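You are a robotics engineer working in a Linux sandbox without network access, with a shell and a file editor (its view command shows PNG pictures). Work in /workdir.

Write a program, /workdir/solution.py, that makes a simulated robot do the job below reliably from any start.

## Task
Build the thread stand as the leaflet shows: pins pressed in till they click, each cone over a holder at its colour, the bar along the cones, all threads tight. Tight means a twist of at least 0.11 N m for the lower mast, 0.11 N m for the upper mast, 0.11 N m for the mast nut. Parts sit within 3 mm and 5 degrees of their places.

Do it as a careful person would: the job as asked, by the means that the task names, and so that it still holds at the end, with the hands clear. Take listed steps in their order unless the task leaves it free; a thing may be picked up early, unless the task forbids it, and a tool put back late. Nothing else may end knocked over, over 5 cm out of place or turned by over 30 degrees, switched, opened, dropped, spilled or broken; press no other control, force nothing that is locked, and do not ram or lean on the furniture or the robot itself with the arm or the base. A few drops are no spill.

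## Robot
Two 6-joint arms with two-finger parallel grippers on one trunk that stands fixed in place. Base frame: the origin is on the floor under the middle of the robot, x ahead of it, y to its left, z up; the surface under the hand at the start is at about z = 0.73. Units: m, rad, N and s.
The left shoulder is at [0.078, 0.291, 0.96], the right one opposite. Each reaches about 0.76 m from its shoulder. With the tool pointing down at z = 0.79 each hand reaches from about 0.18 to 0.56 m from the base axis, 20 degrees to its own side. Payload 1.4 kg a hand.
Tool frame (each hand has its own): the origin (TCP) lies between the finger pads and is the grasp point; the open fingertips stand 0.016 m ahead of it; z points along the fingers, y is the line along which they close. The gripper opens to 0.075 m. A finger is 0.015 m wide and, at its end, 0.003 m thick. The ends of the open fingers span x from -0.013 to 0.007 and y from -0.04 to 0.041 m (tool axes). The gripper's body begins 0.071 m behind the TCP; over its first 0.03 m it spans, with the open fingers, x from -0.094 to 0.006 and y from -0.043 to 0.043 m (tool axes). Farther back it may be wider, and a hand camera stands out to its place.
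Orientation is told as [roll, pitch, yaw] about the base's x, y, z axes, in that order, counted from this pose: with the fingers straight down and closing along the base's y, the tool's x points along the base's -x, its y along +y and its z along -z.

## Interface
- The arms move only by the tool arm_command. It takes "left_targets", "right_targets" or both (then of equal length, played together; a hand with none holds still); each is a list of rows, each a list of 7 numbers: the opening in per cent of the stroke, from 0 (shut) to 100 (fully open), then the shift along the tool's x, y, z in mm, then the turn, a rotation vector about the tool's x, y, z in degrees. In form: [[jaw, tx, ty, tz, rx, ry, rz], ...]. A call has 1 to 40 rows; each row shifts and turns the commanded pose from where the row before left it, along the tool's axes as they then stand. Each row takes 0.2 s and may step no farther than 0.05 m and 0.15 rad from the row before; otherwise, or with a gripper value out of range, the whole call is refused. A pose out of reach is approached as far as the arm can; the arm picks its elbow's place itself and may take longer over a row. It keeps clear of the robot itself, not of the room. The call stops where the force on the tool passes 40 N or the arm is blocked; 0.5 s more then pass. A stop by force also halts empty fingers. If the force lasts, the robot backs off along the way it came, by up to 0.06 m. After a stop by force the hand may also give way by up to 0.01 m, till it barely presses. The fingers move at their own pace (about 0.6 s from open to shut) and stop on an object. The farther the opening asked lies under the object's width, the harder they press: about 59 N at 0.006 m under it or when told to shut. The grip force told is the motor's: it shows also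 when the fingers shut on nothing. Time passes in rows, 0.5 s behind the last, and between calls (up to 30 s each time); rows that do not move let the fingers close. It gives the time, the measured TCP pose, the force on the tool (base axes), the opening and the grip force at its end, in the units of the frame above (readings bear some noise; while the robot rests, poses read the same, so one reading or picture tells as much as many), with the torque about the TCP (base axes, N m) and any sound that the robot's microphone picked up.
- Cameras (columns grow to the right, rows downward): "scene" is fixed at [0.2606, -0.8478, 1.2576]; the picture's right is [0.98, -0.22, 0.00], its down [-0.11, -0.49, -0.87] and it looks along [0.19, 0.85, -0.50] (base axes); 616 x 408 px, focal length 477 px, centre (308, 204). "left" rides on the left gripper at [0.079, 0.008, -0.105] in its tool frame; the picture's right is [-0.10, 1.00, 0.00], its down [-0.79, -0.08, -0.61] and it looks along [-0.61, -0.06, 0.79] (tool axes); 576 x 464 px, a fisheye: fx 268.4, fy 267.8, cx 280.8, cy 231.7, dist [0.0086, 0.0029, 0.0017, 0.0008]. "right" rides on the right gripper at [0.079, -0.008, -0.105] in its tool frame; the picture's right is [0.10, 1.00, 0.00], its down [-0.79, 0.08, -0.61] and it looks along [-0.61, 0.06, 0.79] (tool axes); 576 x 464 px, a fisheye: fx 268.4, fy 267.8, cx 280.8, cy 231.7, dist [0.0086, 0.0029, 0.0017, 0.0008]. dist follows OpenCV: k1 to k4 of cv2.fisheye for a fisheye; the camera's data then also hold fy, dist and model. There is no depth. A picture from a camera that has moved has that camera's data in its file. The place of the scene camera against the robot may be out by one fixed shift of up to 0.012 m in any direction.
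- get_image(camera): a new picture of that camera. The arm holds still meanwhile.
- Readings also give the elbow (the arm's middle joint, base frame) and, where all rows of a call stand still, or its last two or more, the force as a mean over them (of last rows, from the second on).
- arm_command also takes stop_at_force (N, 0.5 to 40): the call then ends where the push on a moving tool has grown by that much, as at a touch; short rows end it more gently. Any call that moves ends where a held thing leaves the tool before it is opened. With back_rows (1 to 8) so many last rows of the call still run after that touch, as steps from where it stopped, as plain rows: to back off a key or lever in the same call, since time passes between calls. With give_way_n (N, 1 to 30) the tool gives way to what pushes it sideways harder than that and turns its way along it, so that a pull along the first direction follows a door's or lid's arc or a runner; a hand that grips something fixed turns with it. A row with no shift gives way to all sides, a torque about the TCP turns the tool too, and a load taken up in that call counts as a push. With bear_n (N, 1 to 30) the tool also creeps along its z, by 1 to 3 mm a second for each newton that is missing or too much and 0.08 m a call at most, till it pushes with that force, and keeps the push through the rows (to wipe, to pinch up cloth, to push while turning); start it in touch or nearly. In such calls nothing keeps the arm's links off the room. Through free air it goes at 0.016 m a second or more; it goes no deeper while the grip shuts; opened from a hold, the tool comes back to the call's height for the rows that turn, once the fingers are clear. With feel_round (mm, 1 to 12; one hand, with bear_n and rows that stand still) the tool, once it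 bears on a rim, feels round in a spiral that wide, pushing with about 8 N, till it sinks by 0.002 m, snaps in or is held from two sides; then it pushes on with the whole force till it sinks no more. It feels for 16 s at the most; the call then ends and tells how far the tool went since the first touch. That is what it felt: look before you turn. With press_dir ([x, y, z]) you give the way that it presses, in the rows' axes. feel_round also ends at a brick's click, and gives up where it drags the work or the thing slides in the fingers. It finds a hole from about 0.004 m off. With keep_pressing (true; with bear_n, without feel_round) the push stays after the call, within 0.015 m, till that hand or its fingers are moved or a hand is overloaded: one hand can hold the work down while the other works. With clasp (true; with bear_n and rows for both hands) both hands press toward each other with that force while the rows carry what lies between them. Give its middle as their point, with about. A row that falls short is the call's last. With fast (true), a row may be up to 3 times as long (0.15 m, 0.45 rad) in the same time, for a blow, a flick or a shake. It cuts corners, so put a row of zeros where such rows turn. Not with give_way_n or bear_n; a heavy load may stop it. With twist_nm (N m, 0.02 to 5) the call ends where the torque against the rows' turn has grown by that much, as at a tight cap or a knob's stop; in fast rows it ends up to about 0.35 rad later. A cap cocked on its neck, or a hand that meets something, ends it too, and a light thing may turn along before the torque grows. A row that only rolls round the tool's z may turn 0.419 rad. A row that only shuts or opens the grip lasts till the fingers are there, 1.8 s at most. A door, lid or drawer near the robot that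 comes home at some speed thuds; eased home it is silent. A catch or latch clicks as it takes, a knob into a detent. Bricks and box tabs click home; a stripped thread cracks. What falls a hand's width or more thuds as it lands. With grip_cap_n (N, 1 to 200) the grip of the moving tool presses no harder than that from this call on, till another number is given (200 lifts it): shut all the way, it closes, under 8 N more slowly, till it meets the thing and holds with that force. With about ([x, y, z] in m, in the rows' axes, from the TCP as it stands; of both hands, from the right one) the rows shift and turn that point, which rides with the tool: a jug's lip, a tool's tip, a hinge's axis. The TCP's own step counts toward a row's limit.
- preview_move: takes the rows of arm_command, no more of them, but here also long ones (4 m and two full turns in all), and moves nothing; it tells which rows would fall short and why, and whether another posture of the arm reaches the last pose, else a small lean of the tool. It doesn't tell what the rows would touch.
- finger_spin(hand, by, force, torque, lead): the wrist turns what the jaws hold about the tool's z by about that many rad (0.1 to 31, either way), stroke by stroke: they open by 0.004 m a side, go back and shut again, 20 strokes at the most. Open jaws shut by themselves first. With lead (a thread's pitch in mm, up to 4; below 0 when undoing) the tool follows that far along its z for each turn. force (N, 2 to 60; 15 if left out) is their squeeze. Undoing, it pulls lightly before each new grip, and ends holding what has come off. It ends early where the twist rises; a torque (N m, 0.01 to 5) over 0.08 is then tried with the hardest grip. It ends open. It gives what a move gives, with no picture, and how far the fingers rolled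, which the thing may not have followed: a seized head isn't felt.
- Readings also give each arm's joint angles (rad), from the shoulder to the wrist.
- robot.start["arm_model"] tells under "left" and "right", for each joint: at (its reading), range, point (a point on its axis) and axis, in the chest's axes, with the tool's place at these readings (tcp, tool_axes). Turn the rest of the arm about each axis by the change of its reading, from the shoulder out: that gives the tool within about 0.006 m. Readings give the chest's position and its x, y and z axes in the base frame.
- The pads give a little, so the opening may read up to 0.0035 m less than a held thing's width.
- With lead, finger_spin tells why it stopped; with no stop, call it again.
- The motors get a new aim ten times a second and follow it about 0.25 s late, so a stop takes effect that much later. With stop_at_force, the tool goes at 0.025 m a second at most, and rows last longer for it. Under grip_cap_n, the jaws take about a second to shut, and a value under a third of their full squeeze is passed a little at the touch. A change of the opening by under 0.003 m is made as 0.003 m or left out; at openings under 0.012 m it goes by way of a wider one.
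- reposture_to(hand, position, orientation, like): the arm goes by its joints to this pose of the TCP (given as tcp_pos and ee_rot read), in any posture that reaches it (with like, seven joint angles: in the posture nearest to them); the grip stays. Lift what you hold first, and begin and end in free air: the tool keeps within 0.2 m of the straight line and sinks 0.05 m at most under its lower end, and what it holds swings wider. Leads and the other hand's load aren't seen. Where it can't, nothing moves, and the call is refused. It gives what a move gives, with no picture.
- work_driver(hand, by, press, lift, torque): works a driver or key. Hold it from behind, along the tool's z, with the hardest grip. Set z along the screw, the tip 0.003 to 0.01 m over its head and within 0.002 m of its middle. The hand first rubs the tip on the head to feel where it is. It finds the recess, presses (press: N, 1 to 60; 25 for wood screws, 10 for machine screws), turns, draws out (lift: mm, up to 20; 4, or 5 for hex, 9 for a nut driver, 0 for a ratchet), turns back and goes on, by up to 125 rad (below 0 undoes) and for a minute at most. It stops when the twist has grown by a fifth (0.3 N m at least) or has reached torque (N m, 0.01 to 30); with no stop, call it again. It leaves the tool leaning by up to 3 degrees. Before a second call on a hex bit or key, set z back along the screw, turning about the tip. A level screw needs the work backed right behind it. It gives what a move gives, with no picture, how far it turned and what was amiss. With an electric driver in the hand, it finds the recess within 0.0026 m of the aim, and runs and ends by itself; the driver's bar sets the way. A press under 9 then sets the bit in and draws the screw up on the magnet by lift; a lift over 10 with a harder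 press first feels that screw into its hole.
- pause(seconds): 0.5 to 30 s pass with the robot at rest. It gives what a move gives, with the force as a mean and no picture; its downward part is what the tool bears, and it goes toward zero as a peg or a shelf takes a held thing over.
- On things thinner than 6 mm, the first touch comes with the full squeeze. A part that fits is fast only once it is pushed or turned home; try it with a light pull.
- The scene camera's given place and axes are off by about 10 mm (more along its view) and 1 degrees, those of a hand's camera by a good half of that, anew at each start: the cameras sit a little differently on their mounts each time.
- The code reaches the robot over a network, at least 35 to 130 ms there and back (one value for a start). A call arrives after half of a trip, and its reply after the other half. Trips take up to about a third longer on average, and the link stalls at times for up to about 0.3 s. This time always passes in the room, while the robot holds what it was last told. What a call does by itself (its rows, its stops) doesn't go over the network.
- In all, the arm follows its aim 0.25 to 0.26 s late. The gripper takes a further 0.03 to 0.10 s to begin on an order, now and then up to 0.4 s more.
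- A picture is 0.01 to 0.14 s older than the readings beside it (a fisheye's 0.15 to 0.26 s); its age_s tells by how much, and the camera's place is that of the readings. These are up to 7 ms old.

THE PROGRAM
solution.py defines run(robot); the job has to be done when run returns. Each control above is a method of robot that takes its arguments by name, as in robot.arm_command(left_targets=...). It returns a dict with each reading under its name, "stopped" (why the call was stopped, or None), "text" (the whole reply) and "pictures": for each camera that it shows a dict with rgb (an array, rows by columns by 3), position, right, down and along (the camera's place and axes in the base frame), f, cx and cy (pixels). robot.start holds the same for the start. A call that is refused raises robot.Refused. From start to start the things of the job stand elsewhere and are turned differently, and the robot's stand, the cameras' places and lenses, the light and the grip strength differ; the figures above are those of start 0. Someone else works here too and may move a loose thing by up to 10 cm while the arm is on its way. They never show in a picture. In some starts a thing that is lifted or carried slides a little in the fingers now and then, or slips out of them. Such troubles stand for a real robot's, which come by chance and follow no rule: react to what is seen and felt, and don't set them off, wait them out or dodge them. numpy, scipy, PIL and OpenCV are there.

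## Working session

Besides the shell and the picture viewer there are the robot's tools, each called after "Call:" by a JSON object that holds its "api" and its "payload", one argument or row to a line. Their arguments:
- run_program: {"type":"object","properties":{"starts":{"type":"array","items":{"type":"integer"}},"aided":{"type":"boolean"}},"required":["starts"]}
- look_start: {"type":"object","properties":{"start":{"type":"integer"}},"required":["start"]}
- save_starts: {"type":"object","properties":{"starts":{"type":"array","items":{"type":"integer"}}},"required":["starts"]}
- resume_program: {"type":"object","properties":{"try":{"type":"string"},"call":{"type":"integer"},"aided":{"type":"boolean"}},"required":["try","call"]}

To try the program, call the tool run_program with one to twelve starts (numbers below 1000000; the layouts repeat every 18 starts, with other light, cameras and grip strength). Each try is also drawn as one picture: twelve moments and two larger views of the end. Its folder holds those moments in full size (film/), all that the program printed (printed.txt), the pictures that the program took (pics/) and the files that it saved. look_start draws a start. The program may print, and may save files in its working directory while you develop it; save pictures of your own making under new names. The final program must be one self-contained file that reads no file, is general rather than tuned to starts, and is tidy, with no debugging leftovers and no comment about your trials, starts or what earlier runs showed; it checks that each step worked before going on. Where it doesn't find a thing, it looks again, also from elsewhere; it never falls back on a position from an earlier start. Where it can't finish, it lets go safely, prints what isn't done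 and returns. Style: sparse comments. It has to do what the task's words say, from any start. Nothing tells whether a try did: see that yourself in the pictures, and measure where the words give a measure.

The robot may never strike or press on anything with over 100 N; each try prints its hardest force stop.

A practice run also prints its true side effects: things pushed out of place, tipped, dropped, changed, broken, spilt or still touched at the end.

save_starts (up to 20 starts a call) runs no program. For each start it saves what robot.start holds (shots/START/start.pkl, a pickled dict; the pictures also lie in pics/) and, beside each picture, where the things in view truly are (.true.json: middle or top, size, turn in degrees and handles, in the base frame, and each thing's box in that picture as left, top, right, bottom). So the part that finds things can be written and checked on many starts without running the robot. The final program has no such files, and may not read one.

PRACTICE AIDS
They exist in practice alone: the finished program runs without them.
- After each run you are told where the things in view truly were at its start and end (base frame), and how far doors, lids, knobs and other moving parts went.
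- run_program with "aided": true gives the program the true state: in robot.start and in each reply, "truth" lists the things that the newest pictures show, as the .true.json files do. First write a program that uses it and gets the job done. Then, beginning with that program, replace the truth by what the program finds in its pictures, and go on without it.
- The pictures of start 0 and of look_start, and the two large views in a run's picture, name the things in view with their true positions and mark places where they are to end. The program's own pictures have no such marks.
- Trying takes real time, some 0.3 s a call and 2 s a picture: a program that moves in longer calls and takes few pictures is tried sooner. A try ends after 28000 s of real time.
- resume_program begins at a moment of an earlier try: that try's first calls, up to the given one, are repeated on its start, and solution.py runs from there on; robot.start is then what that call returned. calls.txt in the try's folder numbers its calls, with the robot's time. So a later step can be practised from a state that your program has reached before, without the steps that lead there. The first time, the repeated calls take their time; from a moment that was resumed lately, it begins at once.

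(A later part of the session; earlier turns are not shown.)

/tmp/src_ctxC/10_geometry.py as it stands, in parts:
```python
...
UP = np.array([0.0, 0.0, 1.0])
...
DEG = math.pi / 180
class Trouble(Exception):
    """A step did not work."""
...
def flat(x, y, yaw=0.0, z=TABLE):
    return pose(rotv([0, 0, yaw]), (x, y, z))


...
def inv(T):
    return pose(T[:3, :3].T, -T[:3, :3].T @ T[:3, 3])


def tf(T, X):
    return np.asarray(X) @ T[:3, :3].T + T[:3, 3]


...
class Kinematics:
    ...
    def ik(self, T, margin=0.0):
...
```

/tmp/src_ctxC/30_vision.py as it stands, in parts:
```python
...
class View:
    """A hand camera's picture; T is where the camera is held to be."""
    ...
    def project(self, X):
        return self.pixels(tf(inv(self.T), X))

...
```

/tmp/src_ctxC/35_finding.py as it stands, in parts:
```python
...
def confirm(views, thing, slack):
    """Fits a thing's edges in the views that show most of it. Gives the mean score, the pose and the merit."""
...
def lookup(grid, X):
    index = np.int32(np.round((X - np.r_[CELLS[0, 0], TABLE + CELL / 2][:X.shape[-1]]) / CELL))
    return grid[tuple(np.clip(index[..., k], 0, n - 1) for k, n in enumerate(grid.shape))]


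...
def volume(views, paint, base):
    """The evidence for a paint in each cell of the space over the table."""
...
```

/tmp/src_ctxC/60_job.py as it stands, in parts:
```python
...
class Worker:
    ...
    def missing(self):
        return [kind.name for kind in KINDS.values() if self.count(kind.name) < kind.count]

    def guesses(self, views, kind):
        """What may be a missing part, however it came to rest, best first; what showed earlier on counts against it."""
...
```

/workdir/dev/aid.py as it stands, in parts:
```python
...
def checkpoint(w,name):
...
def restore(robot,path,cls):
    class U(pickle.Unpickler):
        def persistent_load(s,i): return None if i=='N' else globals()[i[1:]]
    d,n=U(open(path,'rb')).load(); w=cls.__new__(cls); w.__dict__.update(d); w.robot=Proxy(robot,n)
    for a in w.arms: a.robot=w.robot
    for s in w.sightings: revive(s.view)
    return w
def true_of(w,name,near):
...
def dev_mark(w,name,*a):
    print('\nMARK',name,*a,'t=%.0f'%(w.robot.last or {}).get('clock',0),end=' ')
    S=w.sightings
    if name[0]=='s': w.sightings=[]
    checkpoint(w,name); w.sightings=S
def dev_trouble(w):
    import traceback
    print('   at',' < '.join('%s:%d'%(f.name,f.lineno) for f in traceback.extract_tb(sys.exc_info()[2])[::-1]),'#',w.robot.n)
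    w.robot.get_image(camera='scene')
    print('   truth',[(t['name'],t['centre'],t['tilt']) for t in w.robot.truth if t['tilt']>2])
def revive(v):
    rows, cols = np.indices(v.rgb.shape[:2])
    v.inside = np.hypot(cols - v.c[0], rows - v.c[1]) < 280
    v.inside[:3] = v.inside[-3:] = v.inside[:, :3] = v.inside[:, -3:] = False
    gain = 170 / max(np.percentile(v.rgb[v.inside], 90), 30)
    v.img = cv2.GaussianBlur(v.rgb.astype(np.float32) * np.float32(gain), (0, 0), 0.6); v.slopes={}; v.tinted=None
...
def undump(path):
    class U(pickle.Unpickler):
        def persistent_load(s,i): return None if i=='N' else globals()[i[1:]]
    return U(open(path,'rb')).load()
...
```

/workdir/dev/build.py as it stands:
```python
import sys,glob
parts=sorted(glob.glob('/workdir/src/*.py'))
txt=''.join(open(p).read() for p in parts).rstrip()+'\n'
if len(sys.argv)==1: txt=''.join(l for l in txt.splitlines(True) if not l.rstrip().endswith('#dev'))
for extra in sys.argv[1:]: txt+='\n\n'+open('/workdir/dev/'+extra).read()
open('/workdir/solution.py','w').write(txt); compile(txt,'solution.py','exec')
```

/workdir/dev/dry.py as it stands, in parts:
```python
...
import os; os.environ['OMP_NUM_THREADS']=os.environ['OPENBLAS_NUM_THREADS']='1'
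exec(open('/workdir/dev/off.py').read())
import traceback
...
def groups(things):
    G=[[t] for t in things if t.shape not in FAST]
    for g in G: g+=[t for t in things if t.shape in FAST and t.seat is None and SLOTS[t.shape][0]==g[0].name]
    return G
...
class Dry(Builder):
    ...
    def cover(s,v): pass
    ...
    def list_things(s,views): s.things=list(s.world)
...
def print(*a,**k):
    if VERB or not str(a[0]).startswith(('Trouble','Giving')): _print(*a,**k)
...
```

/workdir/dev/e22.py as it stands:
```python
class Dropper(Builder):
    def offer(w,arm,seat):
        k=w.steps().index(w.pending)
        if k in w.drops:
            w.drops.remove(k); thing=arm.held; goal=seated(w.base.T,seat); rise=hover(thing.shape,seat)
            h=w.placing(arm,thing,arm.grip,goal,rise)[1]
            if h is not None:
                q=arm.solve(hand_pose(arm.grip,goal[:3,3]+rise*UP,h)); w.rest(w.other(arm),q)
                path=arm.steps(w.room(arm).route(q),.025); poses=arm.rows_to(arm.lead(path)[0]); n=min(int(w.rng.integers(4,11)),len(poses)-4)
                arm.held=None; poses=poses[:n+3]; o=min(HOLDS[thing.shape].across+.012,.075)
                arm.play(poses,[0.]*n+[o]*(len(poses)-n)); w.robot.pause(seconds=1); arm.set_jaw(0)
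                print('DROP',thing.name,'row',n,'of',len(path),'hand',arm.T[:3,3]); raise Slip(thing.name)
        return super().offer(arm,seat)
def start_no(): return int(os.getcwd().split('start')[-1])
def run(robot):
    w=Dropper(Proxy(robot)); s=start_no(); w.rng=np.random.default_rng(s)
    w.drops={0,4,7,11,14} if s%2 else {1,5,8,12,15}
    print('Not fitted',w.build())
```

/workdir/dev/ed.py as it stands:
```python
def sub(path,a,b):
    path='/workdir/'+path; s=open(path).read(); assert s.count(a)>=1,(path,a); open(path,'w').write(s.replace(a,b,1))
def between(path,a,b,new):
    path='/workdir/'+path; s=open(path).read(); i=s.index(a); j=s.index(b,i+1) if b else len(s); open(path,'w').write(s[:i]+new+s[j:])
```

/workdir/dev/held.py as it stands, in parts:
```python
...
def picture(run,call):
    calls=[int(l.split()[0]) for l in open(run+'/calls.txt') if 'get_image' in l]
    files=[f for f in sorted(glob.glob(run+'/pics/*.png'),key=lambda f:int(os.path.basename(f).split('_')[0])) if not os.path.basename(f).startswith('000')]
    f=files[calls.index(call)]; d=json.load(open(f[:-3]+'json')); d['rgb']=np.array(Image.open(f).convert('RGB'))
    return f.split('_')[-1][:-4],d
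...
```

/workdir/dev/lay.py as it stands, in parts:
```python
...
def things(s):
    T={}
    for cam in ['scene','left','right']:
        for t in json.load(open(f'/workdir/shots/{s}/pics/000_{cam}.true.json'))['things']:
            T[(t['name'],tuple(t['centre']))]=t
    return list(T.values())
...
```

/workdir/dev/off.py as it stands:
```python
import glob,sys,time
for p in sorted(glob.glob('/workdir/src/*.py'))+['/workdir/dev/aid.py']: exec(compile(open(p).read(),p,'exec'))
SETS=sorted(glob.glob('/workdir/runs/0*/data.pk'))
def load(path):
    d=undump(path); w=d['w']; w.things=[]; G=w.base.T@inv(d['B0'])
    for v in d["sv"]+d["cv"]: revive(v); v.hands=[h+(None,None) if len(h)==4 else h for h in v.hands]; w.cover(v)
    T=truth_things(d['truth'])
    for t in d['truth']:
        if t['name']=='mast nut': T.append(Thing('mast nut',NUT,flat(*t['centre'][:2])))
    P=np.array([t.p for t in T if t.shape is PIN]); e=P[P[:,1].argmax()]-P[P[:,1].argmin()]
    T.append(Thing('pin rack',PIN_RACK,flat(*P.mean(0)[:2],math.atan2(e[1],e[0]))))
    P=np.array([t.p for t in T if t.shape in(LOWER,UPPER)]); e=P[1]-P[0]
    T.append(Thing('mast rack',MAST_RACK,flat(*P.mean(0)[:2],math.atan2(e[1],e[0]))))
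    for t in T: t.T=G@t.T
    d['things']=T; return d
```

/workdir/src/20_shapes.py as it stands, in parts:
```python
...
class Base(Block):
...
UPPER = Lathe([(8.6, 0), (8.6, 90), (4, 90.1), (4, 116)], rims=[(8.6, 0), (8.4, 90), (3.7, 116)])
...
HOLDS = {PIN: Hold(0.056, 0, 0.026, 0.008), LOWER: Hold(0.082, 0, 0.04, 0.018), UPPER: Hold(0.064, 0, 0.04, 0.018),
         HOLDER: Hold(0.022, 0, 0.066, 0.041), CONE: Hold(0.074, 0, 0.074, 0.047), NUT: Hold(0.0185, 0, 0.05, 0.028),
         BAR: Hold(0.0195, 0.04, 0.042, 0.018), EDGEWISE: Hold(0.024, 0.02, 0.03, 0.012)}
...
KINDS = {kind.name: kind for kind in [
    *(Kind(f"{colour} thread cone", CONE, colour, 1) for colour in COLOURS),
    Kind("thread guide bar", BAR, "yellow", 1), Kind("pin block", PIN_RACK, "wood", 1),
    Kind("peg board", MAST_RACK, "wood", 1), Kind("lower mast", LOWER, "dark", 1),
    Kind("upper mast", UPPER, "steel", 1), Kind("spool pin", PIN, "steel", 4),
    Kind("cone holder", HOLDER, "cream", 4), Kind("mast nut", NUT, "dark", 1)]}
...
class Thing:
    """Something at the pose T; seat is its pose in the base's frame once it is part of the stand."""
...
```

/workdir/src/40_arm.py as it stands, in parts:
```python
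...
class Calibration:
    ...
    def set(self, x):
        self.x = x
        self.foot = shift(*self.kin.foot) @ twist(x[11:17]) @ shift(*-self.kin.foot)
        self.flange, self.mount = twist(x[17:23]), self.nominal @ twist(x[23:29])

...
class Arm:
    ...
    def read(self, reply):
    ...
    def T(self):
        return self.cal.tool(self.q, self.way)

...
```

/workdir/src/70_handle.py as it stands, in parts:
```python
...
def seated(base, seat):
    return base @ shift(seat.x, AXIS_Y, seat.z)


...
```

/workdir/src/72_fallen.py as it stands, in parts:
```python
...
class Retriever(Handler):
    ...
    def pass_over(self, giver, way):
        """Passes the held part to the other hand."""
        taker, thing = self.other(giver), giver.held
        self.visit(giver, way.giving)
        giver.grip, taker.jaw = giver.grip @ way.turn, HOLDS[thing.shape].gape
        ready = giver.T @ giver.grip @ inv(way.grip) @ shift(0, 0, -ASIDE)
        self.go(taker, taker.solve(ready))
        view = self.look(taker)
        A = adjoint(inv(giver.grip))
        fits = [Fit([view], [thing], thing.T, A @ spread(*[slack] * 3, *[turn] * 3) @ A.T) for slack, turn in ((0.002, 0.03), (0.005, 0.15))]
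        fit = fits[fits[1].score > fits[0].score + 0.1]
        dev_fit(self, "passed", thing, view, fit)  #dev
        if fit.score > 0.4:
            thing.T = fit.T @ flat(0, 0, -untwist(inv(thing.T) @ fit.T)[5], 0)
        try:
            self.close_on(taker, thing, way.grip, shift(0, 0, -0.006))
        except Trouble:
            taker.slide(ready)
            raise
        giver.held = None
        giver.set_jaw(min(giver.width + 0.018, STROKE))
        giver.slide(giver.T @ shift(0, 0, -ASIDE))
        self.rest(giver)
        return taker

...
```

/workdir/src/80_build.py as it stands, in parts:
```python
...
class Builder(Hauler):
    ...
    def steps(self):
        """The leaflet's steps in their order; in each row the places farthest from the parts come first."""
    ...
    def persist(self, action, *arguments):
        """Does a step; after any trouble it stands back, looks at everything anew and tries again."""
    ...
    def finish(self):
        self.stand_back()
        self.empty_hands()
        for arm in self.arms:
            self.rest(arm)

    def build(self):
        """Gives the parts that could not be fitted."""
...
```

```bash
cd /workdir; for s in 143 134; do echo == $s; sed -n '/DROP/,$p' runs/039_start$s/out.txt | cut -c1-230 | head -42; done
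```

```text
== 143
DROP spool pin row 10 of 21 hand [ 0.5  -0.13  0.83]
Trouble: the spool pin slipped out of the fingers.
   at offer:2730 < bring:2388 < mount:2469 < persist:2525 # 235
   truth [('spool pin', [0.737, -0.04, 0.734], 90)]
  #254 base found 0.86 [-0.03  0.55 -0.78  0.02  0.03  0.07]
    brown thr 0.77 [ 510. -420.  730.] 10;    blue thre 0.82 [ 397. -350.  730.] 6;    black thr 0.74 [ 574. -352.  730.] 13;    red threa 0.79 [ 402. -476.  730.] 7;    thread gu 0.80 [322.   3. 730.] 9;    pin block 0.57 [447. 2
  #254 slot lower mast ('peg board', 0.03) False 0.86
    lower mas 0.86 [695. 271. 746.] 21;  #254 slot upper mast ('peg board', -0.03) False 0.68
    upper mas 0.68 [675. 214. 746.] 21;  #254 slot spool pin ('pin block', -0.066) True 0.24
  #254 slot spool pin ('pin block', -0.022) False 0.76
    spool pin 0.76 [447. 199. 736.] 13;  #254 slot spool pin ('pin block', 0.022) False 0.66
    spool pin 0.66 [442. 242. 736.] 13;  #254 slot spool pin ('pin block', 0.066) False 0.64
    spool pin 0.64 [438. 286. 736.] 16;    cone hold 0.75 [409. 371. 730.] 16;    cone hold 0.70 [524. 224. 730.] 14;    cone hold 0.74 [333. 250. 730.] 13;    cone hold 0.77 [372. 150. 730.] 10;    mast nut 0.73 [ 475. -324.  730
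  #266 base found 0.89 [-0.    0.08 -0.64  0.02  0.06 -0.02]
    brown thr 0.78 [ 510. -419.  730.] 9;    blue thre 0.83 [ 398. -351.  730.] 8;    black thr 0.74 [ 573. -350.  730.] 11;    red threa 0.81 [ 402. -476.  730.] 8;    thread gu 0.80 [322.   3. 730.] 9;    pin block 0.60 [446. 22
  #266 slot lower mast ('peg board', 0.03) False 0.84
    lower mas 0.84 [692. 272. 746.] 18;  #266 slot upper mast ('peg board', -0.03) False 0.70
    upper mas 0.70 [674. 216. 746.] 18;  #266 slot spool pin ('pin block', -0.066) True 0.27
  #266 slot spool pin ('pin block', -0.022) False 0.63
    spool pin 0.63 [449. 199. 736.] 14;  #266 slot spool pin ('pin block', 0.022) False 0.69
    spool pin 0.69 [443. 242. 736.] 15;  #266 slot spool pin ('pin block', 0.066) False 0.65
    spool pin 0.65 [437. 286. 736.] 15;    cone hold 0.77 [409. 371. 730.] 17;    cone hold 0.75 [523. 225. 730.] 13;    cone hold 0.74 [333. 250. 730.] 13;    cone hold 0.77 [372. 150. 730.] 10;    mast nut 0.74 [ 476. -324.  730
  #266 guess spool pin 0.82 [740.79 -55.76 733.88] 89.83
  #266 guess spool pin 0.79 [746.74 -52.98 734.01] 90.42
  #266 guess spool pin 0.75 [735.36 -39.25 734.  ] 90.15
  #266 guess spool pin 0.71 [748.53 -78.01 733.84] 90.06
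  #266 guess spool pin 0.66 [735.89 -38.99 733.98] 89.93
  #266 guess spool pin 0.59 [752.64 -76.64 733.99] 89.86
  #270 close spool pin 0.64 22.49 [740.31 -52.88 733.4 ] [-0.28  0.96  0.  ]
  #270 close spool pin 0.61 20.40 [740.88 -54.5  733.22] [ 0.29 -0.96 -0.  ]
  #270 close spool pin 0.62 21.00 [739.1  -52.05 733.84] [ 0.27 -0.96  0.  ]
  #270 close spool pin 0.46 10.11 [747.81 -81.2  733.98] [-0.33  0.94 -0.  ]
  #270 close spool pin 0.57 17.66 [738.09 -52.07 734.02] [-0.3   0.95 -0.  ]
  #270 close spool pin [ 0.45 -1.36  2.98 -1.46  0.06  0.  ] score 0.65 n 66 share 1.00 ([0.737, -0.04], 0.729, 16.0, 90)
  #270 close spool pin [ 0.9  -1.1   2.94 -1.46  0.06  0.03] score 0.64 n 66 share 1.00 ([0.737, -0.04], 0.729, 16.0, 90)
  #270 rescue spool pin -inf None
Trouble: the fallen spool pin can't be taken.
   at take_up:2092 < bring:2376 < mount:2469 < persist:2525 # 270
   truth [('spool pin', [0.737, -0.04, 0.734], 90)]
  #289 base found 0.85 [ 0.46  0.83 -1.17  0.01 -0.    0.19]
    brown thr 0.77 [ 510. -419.  730.] 9;    blue thre 0.80 [ 397. -350.  730.] 6;    black thr 0.74 [ 574. -352.  730.] 13;    red threa 0.79 [ 401. -475.  730.] 7;    thread gu 0.80 [322.   3. 730.] 9;    pin block 0.56 [446. 22
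  #289 slot lower mast ('peg board', 0.03) False 0.86
== 134
DROP spool pin row 9 of 30 hand [0.56 0.21 0.94]
Trouble: the spool pin slipped out of the fingers.
   at offer:2730 < bring:2388 < mount:2469 < persist:2525 # 218
   truth [('spool pin', [0.472, 0.258, 0.75], 65)]
  #236 base found 0.78 [-0.54 -0.55 -0.84  0.02 -0.   -0.11]
    brown thr 0.75 [ 447. -452.  730.] 6;    blue thre 0.82 [ 330. -223.  730.] 5;    black thr 0.70 [ 511. -315.  730.] 5;    red threa 0.76 [ 331. -470.  730.] 5;    thread gu 0.81 [323. -45. 730.] 7;    pin block 0.57 [417. 262
  #236 slot lower mast ('peg board', 0.03) False 0.85
    lower mas 0.85 [619. 287. 746.] 9;  #236 slot upper mast ('peg board', -0.03) False 0.69
    upper mas 0.69 [590. 235. 746.] 7;  #236 slot spool pin ('pin block', -0.066) True 0.26
  #236 slot spool pin ('pin block', -0.022) False 0.69
    spool pin 0.69 [420. 240. 736.] 8;  #236 slot spool pin ('pin block', 0.022) False 0.62
    spool pin 0.62 [415. 284. 736.] 6;  #236 slot spool pin ('pin block', 0.066) True 0.22
    cone hold 0.75 [329. 162. 730.] 7;    cone hold 0.71 [499. 223. 730.] 8;    cone hold 0.71 [324. 275. 730.] 8;    cone hold 0.74 [309. 347. 730.] 8;    mast nut 0.71 [600. 146. 730.] 9999;  #236 missing ['spool pin']
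  #254 base found 0.88 [-0.79 -0.79 -0.41 -0.02 -0.03  0.11]
    brown thr 0.76 [ 449. -453.  730.] 4;    blue thre 0.84 [ 331. -223.  730.] 5;    black thr 0.72 [ 511. -315.  730.] 5;    red threa 0.77 [ 331. -470.  730.] 5;    thread gu 0.83 [322. -44. 730.] 7;    pin block 0.57 [417. 261
  #254 slot lower mast ('peg board', 0.03) False 0.80
    lower mas 0.80 [617. 286. 746.] 11;  #254 slot upper mast ('peg board', -0.03) False 0.72
    upper mas 0.72 [588. 235. 746.] 9;  #254 slot spool pin ('pin block', -0.066) True 0.28
  #254 slot spool pin ('pin block', -0.022) False 0.67
    spool pin 0.67 [419. 240. 736.] 8;  #254 slot spool pin ('pin block', 0.022) False 0.65
    spool pin 0.65 [415. 284. 736.] 6;  #254 slot spool pin ('pin block', 0.066) True 0.28
    cone hold 0.74 [329. 162. 730.] 8;    cone hold 0.76 [324. 275. 730.] 7;    cone hold 0.74 [499. 223. 730.] 8;    cone hold 0.78 [309. 347. 730.] 8;    mast nut 0.75 [598. 147. 730.] 9999;  #254 missing ['spool pin']
  #254 guess spool pin 0.62 [405.18 207.63 733.88] 90.12
  #254 guess spool pin 0.61 [472.18 266.33 750.13] 114.26
  #254 guess spool pin 0.61 [405.04 208.6  733.92] 89.98
  #254 guess spool pin 0.61 [405.12 208.06 733.87] 89.93
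  #254 guess spool pin 0.58 [469.73 264.44 749.39] 65.75
  #254 guess spool pin 0.57 [405.05 208.6  733.92] 90.01
  #259 close spool pin 0.39 5.65 [401.74 210.26 733.  ] [ 0.16 -0.99 -0.  ]
  #259 close spool pin 0.39 5.57 [401.57 210.77 733.05] [-0.15  0.99  0.  ]
  #259 close spool pin 0.38 5.39 [401.61 210.71 733.04] [-0.15  0.99  0.  ]
  #259 close spool pin 0.38 5.37 [401.7  210.31 733.01] [ 0.15 -0.99 -0.  ]
  #259 close spool pin [ 0.72 -2.69 -3.11  0.34  0.16  0.  ] score 0.36 n 65 share 0.93 ([0.428, 0.239], 0.736, 9.0, 0)
  #259 close spool pin [ 1.05 -2.88 -3.34  0.33  0.16 -0.01] score 0.42 n 64 share 1.00 ([0.428, 0.239], 0.736, 9.0, 0)
  #263 close spool pin 0.71 26.92 [467.05 260.97 749.28] [ 0.88 -0.2  -0.43]
  #263 close spool pin 0.72 26.62 [468.07 260.81 748.77] [-0.88  0.2   0.43]
  #263 close spool pin 0.26 -1.95 [488.3  261.81 733.68] [-0.87  0.5   0.  ]
  #263 close spool pin 0.19 -5.28 [467.98 262.29 754.31] [ 0.51 -0.7   0.5 ]
  #263 close spool pin [ 1.43 -7.18 -2.9  -1.26  1.08 -0.55] score 0.59 n 69 share 1.00 ([0.421, 0.282], 0.736, 9.0, 0)
  #263 close spool pin [ 1.22 -7.83 -2.89 -1.24  1.06 -0.55] score 0.84 n 65 share 0.96 ([0.421, 0.282], 0.736, 9.0, 0)
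  #263 rescue spool pin 1.19 ('left', 1.8930357285292754, array([-12.78,   0.  ,   5.95]), np.float64(0.0278), array([-0.,  1., -0.]))
  #265 sight spool pin [ 0.3  -0.54 -0.55  0.95 -0.03  0.42] score 0.49 n 70 share 1.00 ([0.421, 0.282], 0.736, 9.0, 0)
```

```bash
cd /workdir; python3 - <<'E'
exec(open('dev/ed.py').read())
sub('src/72_fallen.py',"fit = fits[fits[1].score > fits[0].score + 0.1]","fit = fits[int(fits[1].score > fits[0].score + 0.1)]")
sub('dev/aid.py',"""if t['tilt']>2])
""","""if t['tilt']>2])
    S=w.sightings; w.sightings=[] if w.ground is not None else S; checkpoint(w,'t%d'%w.robot.n); w.sightings=S
""")
sub('dev/aid.py',"    for s in w.sightings: revive(s.view)\n","    for v in [s.view for s in w.sightings]+w.earlier: revive(v)\n")
E
cat > dev/res.sh <<'E'
#!/bin/bash
# res.sh checkpoint [python lines run before going on]: builds a solution that goes on from a checkpoint
cd /workdir; cat > dev/res.py <<EOF
def run(robot):
    w=restore(robot,'/workdir/$1',Dropper); w.drops=getattr(w,'drops',set()); w.rng=getattr(w,'rng',np.random.default_rng(0)); last=99
    $2
    first=['$1'.split('/')[-1][0]=='t']
    def mount(*a):
        if first.pop() if first else 0: raise Trouble('resumed')
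        w.mount(*a)
    for k,step in enumerate(w.steps()):
        place=seated(np.eye(4),step[1])
        if k<=last and not any(t.name==step[0] and t.seat is not None and np.allclose(t.seat,place) for t in w.things):
            dev_mark(w,f's{k}',step[0]); w.persist(mount,*step)
    w.finish()
EOF
python3 dev/build.py aid.py e22.py res.py
E
chmod +x dev/res.sh; grep MARK runs/039_start134/out.txt; dev/res.sh runs/039_start134/s1.ck "last=5"
```

```text
MARK bearings t=0 checkpoint bearings call 64 real 57 cpu 21
MARK drawn t=0 checkpoint drawn call 133 real 108 cpu 29
MARK s0 spool pin t=0 checkpoint s0 call 173 real 151 cpu 43
MARK s1 spool pin t=0 checkpoint s1 call 206 real 175 cpu 44
```

Call:
{"api": "resume_program", "payload": {
  "try": "039_start134",
  "call": 206,
  "aided": true
}}

```text
start 134: the program crashed; ended at 1497 s after 492 calls; force stops 0; side effects: none; picture: runs/040_start134/film.png
truly, at the start (base frame, m): cone stand base middle [0.575, -0.048, 0.749], turned -68.0 degrees; cone holder middle [0.317, 0.346, 0.748], turned 26.0 degrees; brown thread cone middle [0.454, -0.452, 0.785], turned 118.0 degrees; cone holder middle [0.332, 0.274, 0.748], turned -77.0 degrees; blue thread cone middle [0.336, -0.221, 0.785], turned -3.0 degrees; cone holder middle [0.337, 0.162, 0.748], turned 8.0 degrees; black thread cone middle [0.516, -0.315, 0.785], turned 175.0 degrees; cone holder middle [0.327, 0.039, 0.748], turned 86.0 degrees; red thread cone middle [0.336, -0.467, 0.785], turned -17.0 degrees; thread guide bar middle [0.418, -0.126, 0.736], turned -92.0 degrees; spool pin middle [0.415, 0.33, 0.776], turned 10.0 degrees; spool pin middle [0.423, 0.286, 0.776], turned 10.0 degrees; spool pin middle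 [0.43, 0.243, 0.776], turned 10.0 degrees; spool pin middle [0.438, 0.199, 0.776], turned 10.0 degrees; lower mast middle [0.628, 0.285, 0.807], turned -31.0 degrees; upper mast middle [0.597, 0.233, 0.804], turned -31.0 degrees
truly, at the end (base frame, m): cone stand base middle [0.459, -0.052, 0.749], turned -63.0 degrees; cone holder middle [0.317, 0.346, 0.748], turned 26.0 degrees; brown thread cone middle [0.454, -0.452, 0.785], turned 118.0 degrees; cone holder middle [0.332, 0.274, 0.748], turned -77.0 degrees; blue thread cone middle [0.336, -0.221, 0.785], turned -3.0 degrees; cone holder middle [0.337, 0.162, 0.748], turned 8.0 degrees; black thread cone middle [0.516, -0.315, 0.785], turned 175.0 degrees; cone holder middle [0.507, 0.222, 0.748], turned 122.0 degrees; red thread cone middle [0.336, -0.467, 0.785], turned -17.0 degrees; thread guide bar middle [0.33, -0.044, 0.736], turned -70.0 degrees; spool pin middle [0.494, -0.107, 0.777], turned 162.0 degrees; spool pin middle [0.435, 0.009, 0.777], turned -28.0 degrees; spool pin middle [0.398, 0.08, 0.777], turned -15.0 degrees; spool pin middle [0.531, -0.178, 0.777], turned -29.0 degrees; lower mast middle [0.464, -0.049, 0.818], turned -53.0 degrees; upper mast middle [0.576, 0.15, 0.788], turned -36.0 degrees
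Trouble: the spool pin slipped out of the fingers.
Trouble: the upper mast slipped out of the fingers.
Trouble: the upper mast can't be taken to its place.
Trouble: the mast nut isn't where it was.
Trouble: the upper mast can't be taken to its place.
Trouble: the mast nut isn't where it was.
Trouble: the mast nut isn't where it was.
Traceback (most recent call last):
  File "solution.py", line 2750, in run
    dev_mark(w,f's{k}',step[0]); w.persist(mount,*step)
                                 ~~~~~~~~~^^^^^^^^^^^^^
  File "solution.py", line 2531, in persist
    raise Trouble("trying again didn't help")
<run_path>.Trouble: trying again didn't help
```

```bash
cd /workdir; grep -v "slot \|^    [a-z]" runs/040_start134/out.txt | sed -n '/rescue/,$p' | cut -c1-210 | head -90
```

```text
  #258 rescue spool pin 1.28 ('left', 1.8179549559419235, array([-14.93,  -0.  ,  11.89]), np.float64(0.0278), array([0., 1., 0.]))
  #260 sight spool pin [-0.15 -1.91 -0.81 -2.11  0.04  0.01] score 0.69 n 57 share 0.81 ([0.499, 0.251], 0.729, 81.0, 90)
  #264 gripped 6.50 55.10 [-0.61 -0.41  0.08 -0.15  0.07  0.47]
  #265 passes 0.59 [(0.35, array([ 0.45, -0.09,  0.88]))]
  #268 passed spool pin [ 0.33 -0.07  0.18 -0.17  0.19  0.03] score 0.50 n 52 share 0.74 ([0.461, -0.127], 0.858, 83.0, 127)
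  #271 gripped 6.60 55.30 [-0.18 -0.58  0.12 -0.35  0.13 -0.  ]
  #276 held 0.9 -6.4 spool pin [ 0.04 -0.08  0.23  0.01  0.02  0.  ] score 0.52 n 30 share 0.43 ([0.49, -0.111], 0.773, 161.0, 179)
  #279 side spool pin [ 0.47 -0.38  1.63 -0.04 -0.76 -0.02] score 0.73 n 28 share 0.39 ([0.491, -0.111], 0.774, 161.0, 179)
  #279 again spool pin [ 0.84  0.01  2.08  0.01 -0.78  0.  ] score 0.69 n 29 share 0.41 ([0.491, -0.111], 0.774, 161.0, 179)
  #279 sight cone stand base [-1.25 -1.02  0.02 -0.1   0.09  0.07] score 0.84 n 328 share 0.89 ([0.459, -0.052], 0.73, -63.0, 0)
  #284 peck 0 [0. 0.] [-0.54 -0.15] -4.85 2.20
  #285 press 9 [-1.34 -0.8   8.68] [-0.2  0.   7. ]
  #286 press 12 [-1.78 -1.54  6.31] [-3.3 -2.4 11.5]
  #287 press 14 [-1.82 -1.48  1.83] [ 1.5  1.4 14.1]
  #290 left [-0.4  -1.11 -0.08  0.01  0.02 -0.01] spool pin [-1.51 -1.6   0.43 -0.01  0.14  0.1 ] score 0.69 n 60 share 0.86 ([0.494, -0.107], 0.737, 162.0, 180)

MARK s2 spool pin t=0 checkpoint s2 call 290 real 190 cpu 41
  #290 plan 1.82 ('left', 'spool pin', 0.35, -0.04347459385442654)
  #293 sight spool pin [ 0.12  2.07 -0.26  0.04 -0.   -0.  ] score 0.71 n 58 share 0.84 ([0.421, 0.282], 0.736, 9.0, 0)
  #296 gripped 6.80 55.40 [-0.9   0.46  0.31  0.09  0.11 -0.43]
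  #299 held -3.1 -7.0 spool pin [-0.13 -0.31 -0.11 -0.02  0.01  0.  ] score 0.61 n 32 share 0.46 ([0.436, 0.008], 0.779, -28.0, 0)
  #299 sight cone stand base [-2.33 -0.83 -0.1  -0.04  0.05 -0.06] score 0.87 n 236 share 0.74 ([0.459, -0.052], 0.73, -63.0, 0)
  #304 peck 0 [0. 0.] [-0.13 -1.08] -4.03 0.80
  #305 press 9 [-1.78  0.3   9.41] [ 1.  -0.7  6.7]
  #306 press 12 [-2.17  0.13  6.91] [ 2.1 -1.1 11.1]
  #307 press 14 [-2.89  0.75  2.08] [ 0.3  0.2 13.6]
  #310 left [-0.79 -0.27 -0.05  0.01 -0.    0.  ] spool pin [-2.22 -1.61  0.79 -0.02 -0.05 -0.22] score 0.57 n 63 share 0.90 ([0.435, 0.009], 0.737, -28.0, 0)

MARK s3 spool pin t=0 checkpoint s3 call 310 real 206 cpu 41
  #310 plan 1.82 ('left', 'spool pin', 0.35, -0.16332212587008157)
  #312 sight spool pin [ 1.04  1.9  -0.28  0.03 -0.04  0.  ] score 0.68 n 58 share 0.83 ([0.427, 0.239], 0.736, 9.0, 0)
  #315 gripped 6.60 55.80 [-0.3  -0.28 -0.23  0.1   0.45  0.15]
  #318 held -6.8 -1.3 spool pin [ 0.64  0.11  1.05  0.02 -0.11 -0.  ] score 0.72 n 31 share 0.44 ([0.4, 0.078], 0.778, -14.0, 1)
  #318 sight cone stand base [-2.17 -0.97  0.33  0.02 -0.   -0.16] score 0.84 n 331 share 0.84 ([0.459, -0.052], 0.73, -63.0, 0)
  #323 peck 0 [0. 0.] [ 0.01 -0.1 ] -3.35 1.90
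  #324 press 9 [-0.56  0.38 12.61] [ 0.7 -0.4  6.2]
  #325 press 12 [-1.03  0.26  9.42] [ 1.9 -0.6  9.5]
  #326 press 14 [-1.72  0.82  4.67] [ 2.4 -1.5 10.5]
  #329 left [-0.75  0.01 -0.05  0.02  0.    0.  ] spool pin [-2.54 -0.93  0.84  0.02 -0.01 -0.14] score 0.74 n 61 share 0.87 ([0.398, 0.08], 0.737, -15.0, 0)

MARK s4 lower mast t=0 checkpoint s4 call 329 real 219 cpu 42
  #329 plan 1.65 ('left', 'lower mast', 0.62, -0.28493507624502706)
  #331 sight lower mast [-1.3  -1.43  0.01 -0.03 -0.1  -0.02] score 0.82 n 112 share 1.00 ([0.628, 0.285], 0.746, -31.0, 0)
  #335 gripped 16.80 54.40 [-0.56  1.16 -0.87 -0.09 -0.49 -0.36]
  #338 held -2.8 1.1 lower mast [-0.88  0.23  1.16  0.05  0.24  0.  ] score 0.80 n 75 share 0.66 ([0.465, -0.047], 0.794, -56.0, 1)
  #338 sight cone stand base [-2.49 -0.55 -0.13  0.03  0.08 -0.08] score 0.75 n 289 share 0.83 ([0.459, -0.052], 0.73, -63.0, 0)
  #344 peck 0 [0. 0.] [ 1.86 -1.48] -1.38 4.00
  #352 peck 1 [-1.  0.] [-1.14  0.11] -3.40 -1.40
  #353 on thread 3.10
  #354 stroke 1.19 0.19 True [-0.03 -0.04  0.09] [-8.6  4.5 -0.9] [ 0.21 -1.3  -0.11]
  #358 stroke 2.40 0.57 True [0.05 0.09 0.04] [-8.1  4.4  1.1] [-0.21 -3.    3.94]
  #387 stroke 0.92 3.01 False [ 0.04 -0.12 -0.21] [-4.7  5.8 -2. ] [ 2.4  -2.32 -1.66]
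  #392 stroke 0.09 3.03 False [ 0.08 -0.2  -0.23] [-6.7  7.  -0.6] [ 0.5  -0.47 -3.79]
  #397 left [-0.5  -0.13 -0.1   0.03 -0.02 -0.01] lower mast [-2.61 -0.26  0.08  0.05  0.04 -0.13] score 0.84 n 113 share 1.00 ([0.464, -0.049], 0.757, -53.0, 0)

MARK s5 upper mast t=0 checkpoint s5 call 397 real 288 cpu 44
  #397 plan 1.69 ('left', 'upper mast', 0.62, -0.12009694194155897)
  #400 sight upper mast [-5.29  3.49 -0.39  0.13 -0.08 -0.05] score 0.69 n 111 share 1.00 ([0.594, 0.232], 0.746, -27.0, 0)
  #403 gripped 16.60 54.60 [-0.55  0.36  0.44  0.27 -0.24  0.18]
# 405 heard: thud
DROP upper mast row 10 of 23 hand [0.55 0.09 0.98]
Trouble: the upper mast slipped out of the fingers.
   at offer:2731 < bring:2388 < mount:2469 < mount:2746 < persist:2525 # 407
   truth [('spool pin', [0.494, -0.107, 0.777], 180)]
checkpoint t408 call 408 real 294 cpu 44
  #425 base found 0.81 [-0.4  -0.12 -0.22  0.01 -0.08  0.05]
  #443 base found 0.87 [-0.6  -0.52 -0.25 -0.02 -0.01 -0.01]
  #443 guess upper mast 0.69 [455.27 -43.56 795.01] 0.01
  #443 guess upper mast 0.58 [581.45 287.2  738.46] 90.27
  #443 guess upper mast 0.57 [458.99 -48.13 822.79] 0.00
  #443 guess upper mast 0.54 [567.94 264.02 738.79] 90.39
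  #443 guess upper mast 0.52 [404.01 216.7  738.49] 89.93
  #443 guess upper mast 0.50 [401.42 238.16 738.21] 90.16
  #447 close upper mast 0.47 9.12 [456.61 -48.22 794.86] [ 0. -0.  1.]
  #447 close upper mast 0.56 19.29 [456.65 -48.22 822.65] [ 0. -0.  1.]
  #447 close upper mast [ 0.1  -2.5  -0.63 -0.03  0.01 -0.  ] score 0.61 n 80 share 0.72 ([0.576, 0.15], 0.73, -36.0, 0)
  #447 close upper mast [ 0.13 -2.39 -0.08 -0.02  0.02 -0.  ] score 0.49 n 66 share 0.63 ([0.576, 0.15], 0.73, -36.0, 0)
  #447 guess mast nut 0.39 [ 135.64 -322.38  743.67] 90.00
  #447 guess mast nut 0.38 [598.21 148.36 740.5 ] 179.80
  #447 guess mast nut 0.38 [176.63  21.59 741.  ] 0.00
  #447 guess mast nut 0.36 [ 499.51 -309.28  840.29] 179.92
  #447 guess mast nut 0.36 [ 495.16 -310.32  840.06] 0.00
  #447 guess mast nut 0.35 [ 136.27 -333.09  743.67] 90.01
  #448 close mast nut 0.24 -1.88 [ 136.2  -320.32  743.71] [-0.42  0.91  0.  ]
  #448 close mast nut 0.29 -2.70 [ 138.99 -327.4   743.66] [ 0.08 -1.    0.  ]
  #448 close mast nut 0.20 -3.67 [ 135.16 -314.62  743.61] [ 0.38 -0.92 -0.  ]
  #448 close mast nut [-0.21 -1.34  1.56 -0.54 -0.    0.01] score 0.37 n 34 share 0.62 
  #448 close mast nut [-0.04 -1.45  1.65 -0.54 -0.01  0.  ] score 0.00 n 0 share 0.00 
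  #448 close mast nut [-0.04 -1.45  1.65 -0.54 -0.01  0.  ] score 0.00 n 0 share 0.00 
  #448 close mast nut [-0.04 -1.45  1.65 -0.54 -0.01  0.  ] score 0.00 n 0 share 0.00 
```

```bash
cd /workdir; ls runs/040_start134/pics | sed -n '1,200p' | grep -v json | tr '\n' ' ' | cut -c1-1500; echo; ls runs/040_start134/pics | tail -3; cat runs/040_start134/pics/$(ls runs/040_start134/pics | grep "left.json" | tail -1) | cut -c1-700; grep -n get_image runs/040_start134/log.txt | sed -n '38,62p' | cut -c1-50 | tr '\n' ' '
```

```text
240_right.png 243_left.png 253_scene.png 255_left.png 257_left.png 259_left.png 261_left.png 264_right.png 266_right.png 268_right.png 271_right.png 274_left.png 276_left.png 278_left.png 280_left.png 284_right.png 286_right.png 288_right.png 290_right.png 294_left.png 296_left.png 298_left.png 307_right.png 315_right.png 317_left.png 330_right.png 333_left.png 340_left.png 351_left.png 353_left.png 360_left.png 371_left.png 373_left.png 381_left.png 444_left.png 447_left.png 455_scene.png 457_left.png 459_left.png 461_left.png 463_left.png 466_right.png 468_right.png 470_right.png 472_right.png 475_left.png 477_left.png 479_left.png 481_left.png 485_right.png 487_right.png 489_right.png 491_right.png 493_right.png 496_right.png 499_left.png 501_left.png 503_left.png 505_left.png 508_right.png 510_right.png 514_left.png 516_left.png 519_right.png 521_right.png 523_right.png 525_right.png 527_right.png 529_right.png 530_scene.png 533_left.png 535_left.png 537_left.png 539_left.png 542_right.png 544_right.png 546_right.png 548_right.png 551_left.png 553_left.png 555_left.png 557_left.png 560_right.png 562_right.png 565_right.png 567_right.png 569_right.png 571_right.png 573_right.png 576_right.png 578_right.png 579_scene.png 583_left.png 585_left.png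 587_left.png 589_left.png 592_right.png 594_right.png 596_right.png 598_right.png 

753_right.png
754_scene.json
754_scene.png
{"position": [0.2428, 0.228, 1.1196], "right": [-0.3577, 0.9337, -0.0089], "down": [0.6899, 0.2708, 0.6714], "along": [0.6294, 0.234, -0.7411], "f": 268.4, "cx": 280.8, "cy": 231.7, "fy": 267.8, "dist": [0.0086, 0.0029, 0.0017, 0.0008], "model": "fisheye", "age_s": 0.189}
206:#412 get_image {'camera': 'left'}  208:#414 get_image {'camera': 'left'}  210:#416 get_image {'camera': 'left'}  213:#419 get_image {'camera': 'right'}  215:#421 get_image {'camera': 'right'}  217:#423 get_image {'camera': 'right'}  219:#425 get_image {'camera': 'right'}  222:#428 get_image {'camera': 'left'}  224:#430 get_image {'camera': 'left'}  226:#432 get_image {'camera': 'left'}  228:#434 get_image {'camera': 'left'}  231:#437 get_image {'camera': 'right'}  233:#439 get_image {'camera': 'right'}  235:#441 get_image {'camera': 'right'}  237:#443 get_image {'camera': 'right'}  239:#445 get_image {'camera': 'right'}  241:#447 get_image {'camera': 'right'}  244:#450 get_image {'camera': 'left'}  246:#452 get_image {'camera': 'left'}  248:#454 get_image {'camera': 'left'}  250:#456 get_image {'camera': 'left'}  253:#459 get_image {'camera': 'right'}  255:#461 get_image {'camera': 'right'}  258:#464 get_image {'camera': 'left'}  260:#466 get_image {'camera': 'left'}  
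```

```bash
cd /workdir; df -h . | tail -1; cat > dev/pics.py <<'E'
exec(open('/workdir/dev/off.py').read())
import json,os
class R0: start={}; Refused=KeyError
def from_pics(run,ck,n=16):
    """the worker at a trouble's checkpoint and the next n hand pictures"""
    d=glob.glob(f'/workdir/runs/{run}')[0]; w=restore(R0,f'{d}/{ck}.ck',Builder)
    ts=sorted(int(os.path.basename(p)[1:-3]) for p in glob.glob(d+'/t*.ck')); files=sorted(glob.glob(d+'/pics/*.png'),key=lambda p:int(os.path.basename(p).split('_')[0]))
    sc=[i for i,p in enumerate(files) if 'scene' in p]; k=sc[len(sc)-len(ts)+ts.index(int(ck[1:]))]; views=[]
    for p in files[k+1:k+1+n]:
        j=json.load(open(p[:-3]+'json')); j['rgb']=cv2.imread(p)[...,::-1].copy(); v=View(j); a=w.left if 'left' in p else w.right
        v.arm,v.q,v.way=a,a.kin.ik(v.T@inv(a.cal.nominal)),0.; v.hands=[(a,v.q,0.,.075,None,None)]; views.append(v)
    return w,views
E
cat > /tmp/t.py <<'E'
exec(open('/workdir/dev/pics.py').read())
w,views=from_pics('040_start134','t408'); w.list_things(views); print(w.missing())
ims=[]
for v in views[:4]+views[8:12]:
    u,vv=v.project(np.array([.58,.15,.77])).astype(int); u=np.clip(u,90,486); vv=np.clip(vv,80,384); ims.append(cv2.resize(v.rgb[vv-80:vv+80,u-90:u+90,::-1],None,fx=2,fy=2))
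cv2.imwrite('v/m.png',np.vstack([np.hstack(ims[:4]),np.hstack(ims[4:])]))
kind=KINDS['upper mast']; a=volume(views,'steel',w.base); b=volume(w.earlier,'steel',w.base)
X=np.array([(.568,.152,.73+z) for z in np.arange(.01,.11,.012)])
for dx in (-.004,0,.004): print(lookup(a,X+(dx,0,0)),lookup(b,X+(dx,0,0)))
t=Thing('upper mast',UPPER,flat(.568,.152)); s,T,_=confirm(views,t,.007); print(s,T[:3,3])
E
python3 /tmp/t.py | tail -6
```

```text
/dev/vda        252G  5.5G   76G   7% /
  #408 slot upper mast ('peg board', 0.03) True 0.09
    cone hold 0.76 [324. 275. 730.] 9999;    cone hold 0.75 [329. 161. 730.] 9999;    cone hold 0.73 [499. 224. 730.] 9999;    cone hold 0.75 [308. 347. 730.] 9999;['upper mast', 'mast nut']
[0.53 0.01 0.05 0.1  0.07 0.13 0.21 0.71 0.55] [-0.2   0.39  0.58  0.51  0.32  0.03 -0.19 -0.14 -0.17]
[ 0.42 -0.03  0.    0.03  0.07  0.14  0.52  0.78  0.7 ] [-0.01  0.47  0.52  0.46  0.37 -0.02 -0.17 -0.16 -0.17]
[ 0.16 -0.01 -0.    0.02  0.06  0.11  0.65  0.79  0.75] [ 0.34  0.48  0.44  0.36  0.26 -0.16 -0.18 -0.19 -0.16]
0.6784669266063346 [0.57 0.15 0.73]
```

View /workdir/v/m.png

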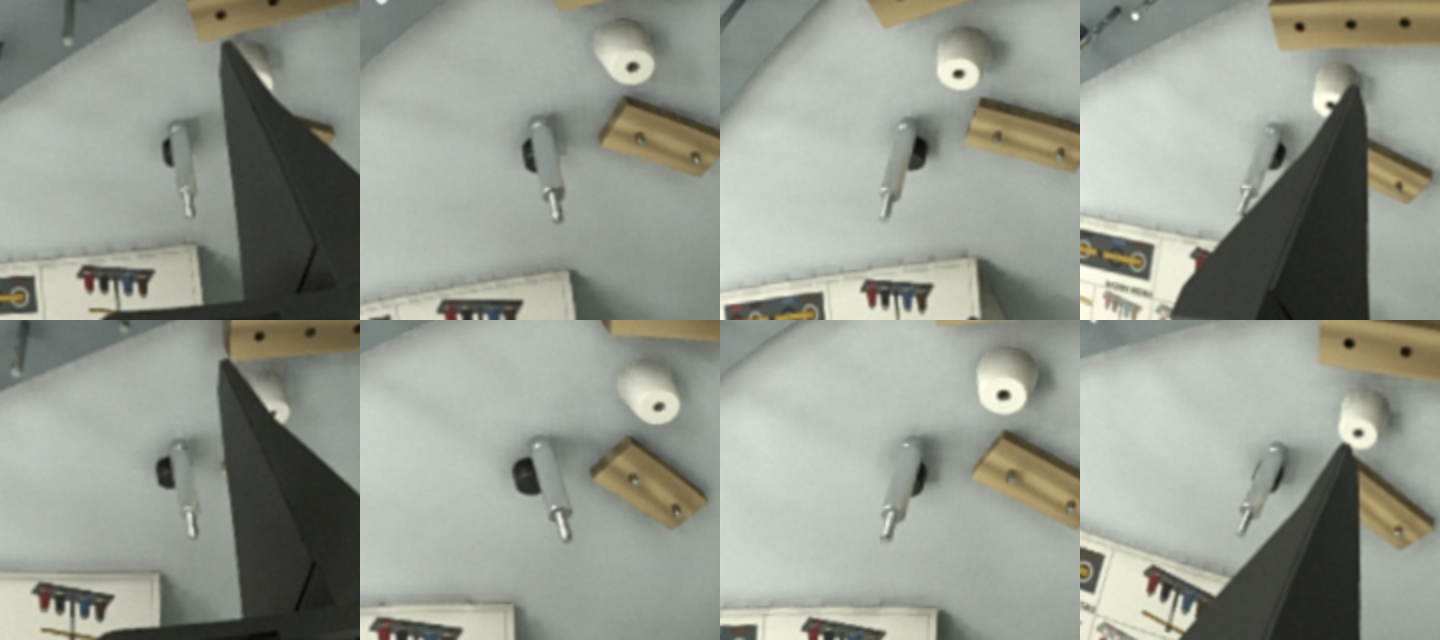

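```bash
cd /workdir; cat >> dev/pics.py <<'E'
def load_view(w,p):
    j=json.load(open(p[:-3]+'json')); j['rgb']=cv2.imread(p)[...,::-1].copy(); v=View(j); a=w.left if 'left' in p else w.right
    v.arm,v.q,v.way=a,a.kin.ik(v.T@inv(a.cal.nominal)),0.; v.hands=[(a,v.q,0.,.075,None,None)]; return v
def multi(s):
    d=f'/workdir/runs/038_start{s}'; Thing.fallen=False; Thing.under=[]; Worker.earlier=[]; Base.size=.2
    w0=restore(R0,d+'/drawn.ck',Builder); n=sum('get_image' in l and int(l[1:].split()[0])<=w0.robot.n for l in open(d+'/log.txt') if l[0]=='#')
    files=[p for p in sorted(glob.glob(d+'/pics/*.png'),key=lambda p:int(os.path.basename(p).split('_')[0])) if not os.path.basename(p).startswith('000')]
    early=[load_view(w0,p) for p in files[n-8:n]]
    for v in early: w0.cover(v)
    D=undump(d+'/drops.pk'); w=D['w']; views=D['views'][:16]
    for v in views: revive(v)
    b=[t for t in D['last'] if 'base' in t['name']][0]; G=w.base.T@inv(flat(*b['centre'][:2],b['yaw']*DEG))
    truth=list(D['last'])+[t for t in D['truth'] if 'nut' in t['name']][-1:]
    w.robot=type('R',(),dict(n=0,known={})); w.dropped=set(); w.earlier=early
    return w,views,[(t['name'],tf(G,t['centre']),t['tilt']) for t in truth]
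E
cat > dev/bench.py <<'E'
import os; os.environ['OMP_NUM_THREADS']=os.environ['OPENBLAS_NUM_THREADS']='1'
exec(open('/workdir/dev/pics.py').read()); cv2.setNumThreads(1)
def dev_note(*a): pass
def dev_found(*a): pass
SINGLE={'a':('040_start134','t408',('upper mast',(.568,.152,.788),0)),'b':('039_start143',None,('spool pin',(.74,-.053,.734),90))}
for s in sys.argv[1].split(','):
    if s in SINGLE: run,ck,t=SINGLE[s]; w,views=from_pics(run,ck); truth=[t]
    else: w,views,truth=multi(int(s))
    w.list_things(views)
    for name in w.missing():
        if KINDS[name].shape not in HOLDS or len(sys.argv)>2 and KINDS[name].paint not in sys.argv[2]: continue
        T=[(np.array(c),tilt) for n,c,tilt in truth if n==name and not any(t.name==name and norm(tf(t.T,t.shape.height/2*UP)-c)<.02 for t in w.things)]
        t0=time.time(); G=w.guesses(views,KINDS[name]); groups=[]
        for g in G:
            if all(norm(g.middle-h.middle)>.012+.3*g.shape.size for h in groups): groups.append(g)
        mid=[tf(g.T,g.shape.height/2*UP) for g in groups]
        print(s,name,'%.0fs'%(time.time()-t0),'groups',len(groups),[(int(tilt),next((k for k,m in enumerate(mid) if norm(m-c)<.022),'MISS %s'%c)) for c,tilt in T],flush=True)
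        for c,tilt in T:
            g=next((g for g,m in zip(groups,mid) if norm(m-c)<.022),None)
            if g:
                w.things.append(g)
                for v in views: w.cover(v)
E
(python3 dev/bench.py a,138,142 > /tmp/b1.txt 2>&1 & python3 dev/bench.py 132,141 > /tmp/b2.txt 2>&1; wait); cat /tmp/b1.txt /tmp/b2.txt | cut -c1-160
```

```text
a upper mast 22s groups 8 [(0, 'MISS [0.57 0.15 0.79]')]
a mast nut 14s groups 4 []
138 blue thread cone 16s groups 1 [(96, 0)]
138 red thread cone 13s groups 1 [(96, 0)]
138 thread guide bar 20s groups 4 [(90, 0)]
138 lower mast 20s groups 6 [(0, 0)]
138 upper mast 19s groups 9 [(0, 0)]
138 spool pin 17s groups 9 [(90, 0), (90, 2)]
138 cone holder 17s groups 4 [(0, 0)]
142 blue thread cone 16s groups 2 [(96, 0)]
142 red thread cone 14s groups 1 [(96, 0)]
142 lower mast 21s groups 8 [(0, 0)]
142 upper mast 21s groups 11 [(0, 0)]
142 spool pin 19s groups 10 [(69, 'MISS [0.5  0.23 0.75]'), (90, 0)]
142 cone holder 14s groups 4 [(180, 0)]
132 black thread cone 18s groups 2 [(0, 0)]
132 thread guide bar 18s groups 4 [(90, 0)]
132 lower mast 19s groups 5 [(78, 0)]
132 upper mast 20s groups 9 [(0, 1)]
132 spool pin 18s groups 10 [(90, 0), (90, 1)]
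132 cone holder 14s groups 3 [(180, 1), (0, 0), (99, 2)]
132 mast nut 16s groups 5 []
141 black thread cone 15s groups 5 [(96, 0)]
141 lower mast 21s groups 6 [(76, 0)]
141 upper mast 20s groups 9 [(90, 0)]
141 spool pin 17s groups 7 [(90, 0), (90, 'MISS [0.47 0.1  0.75]')]
```

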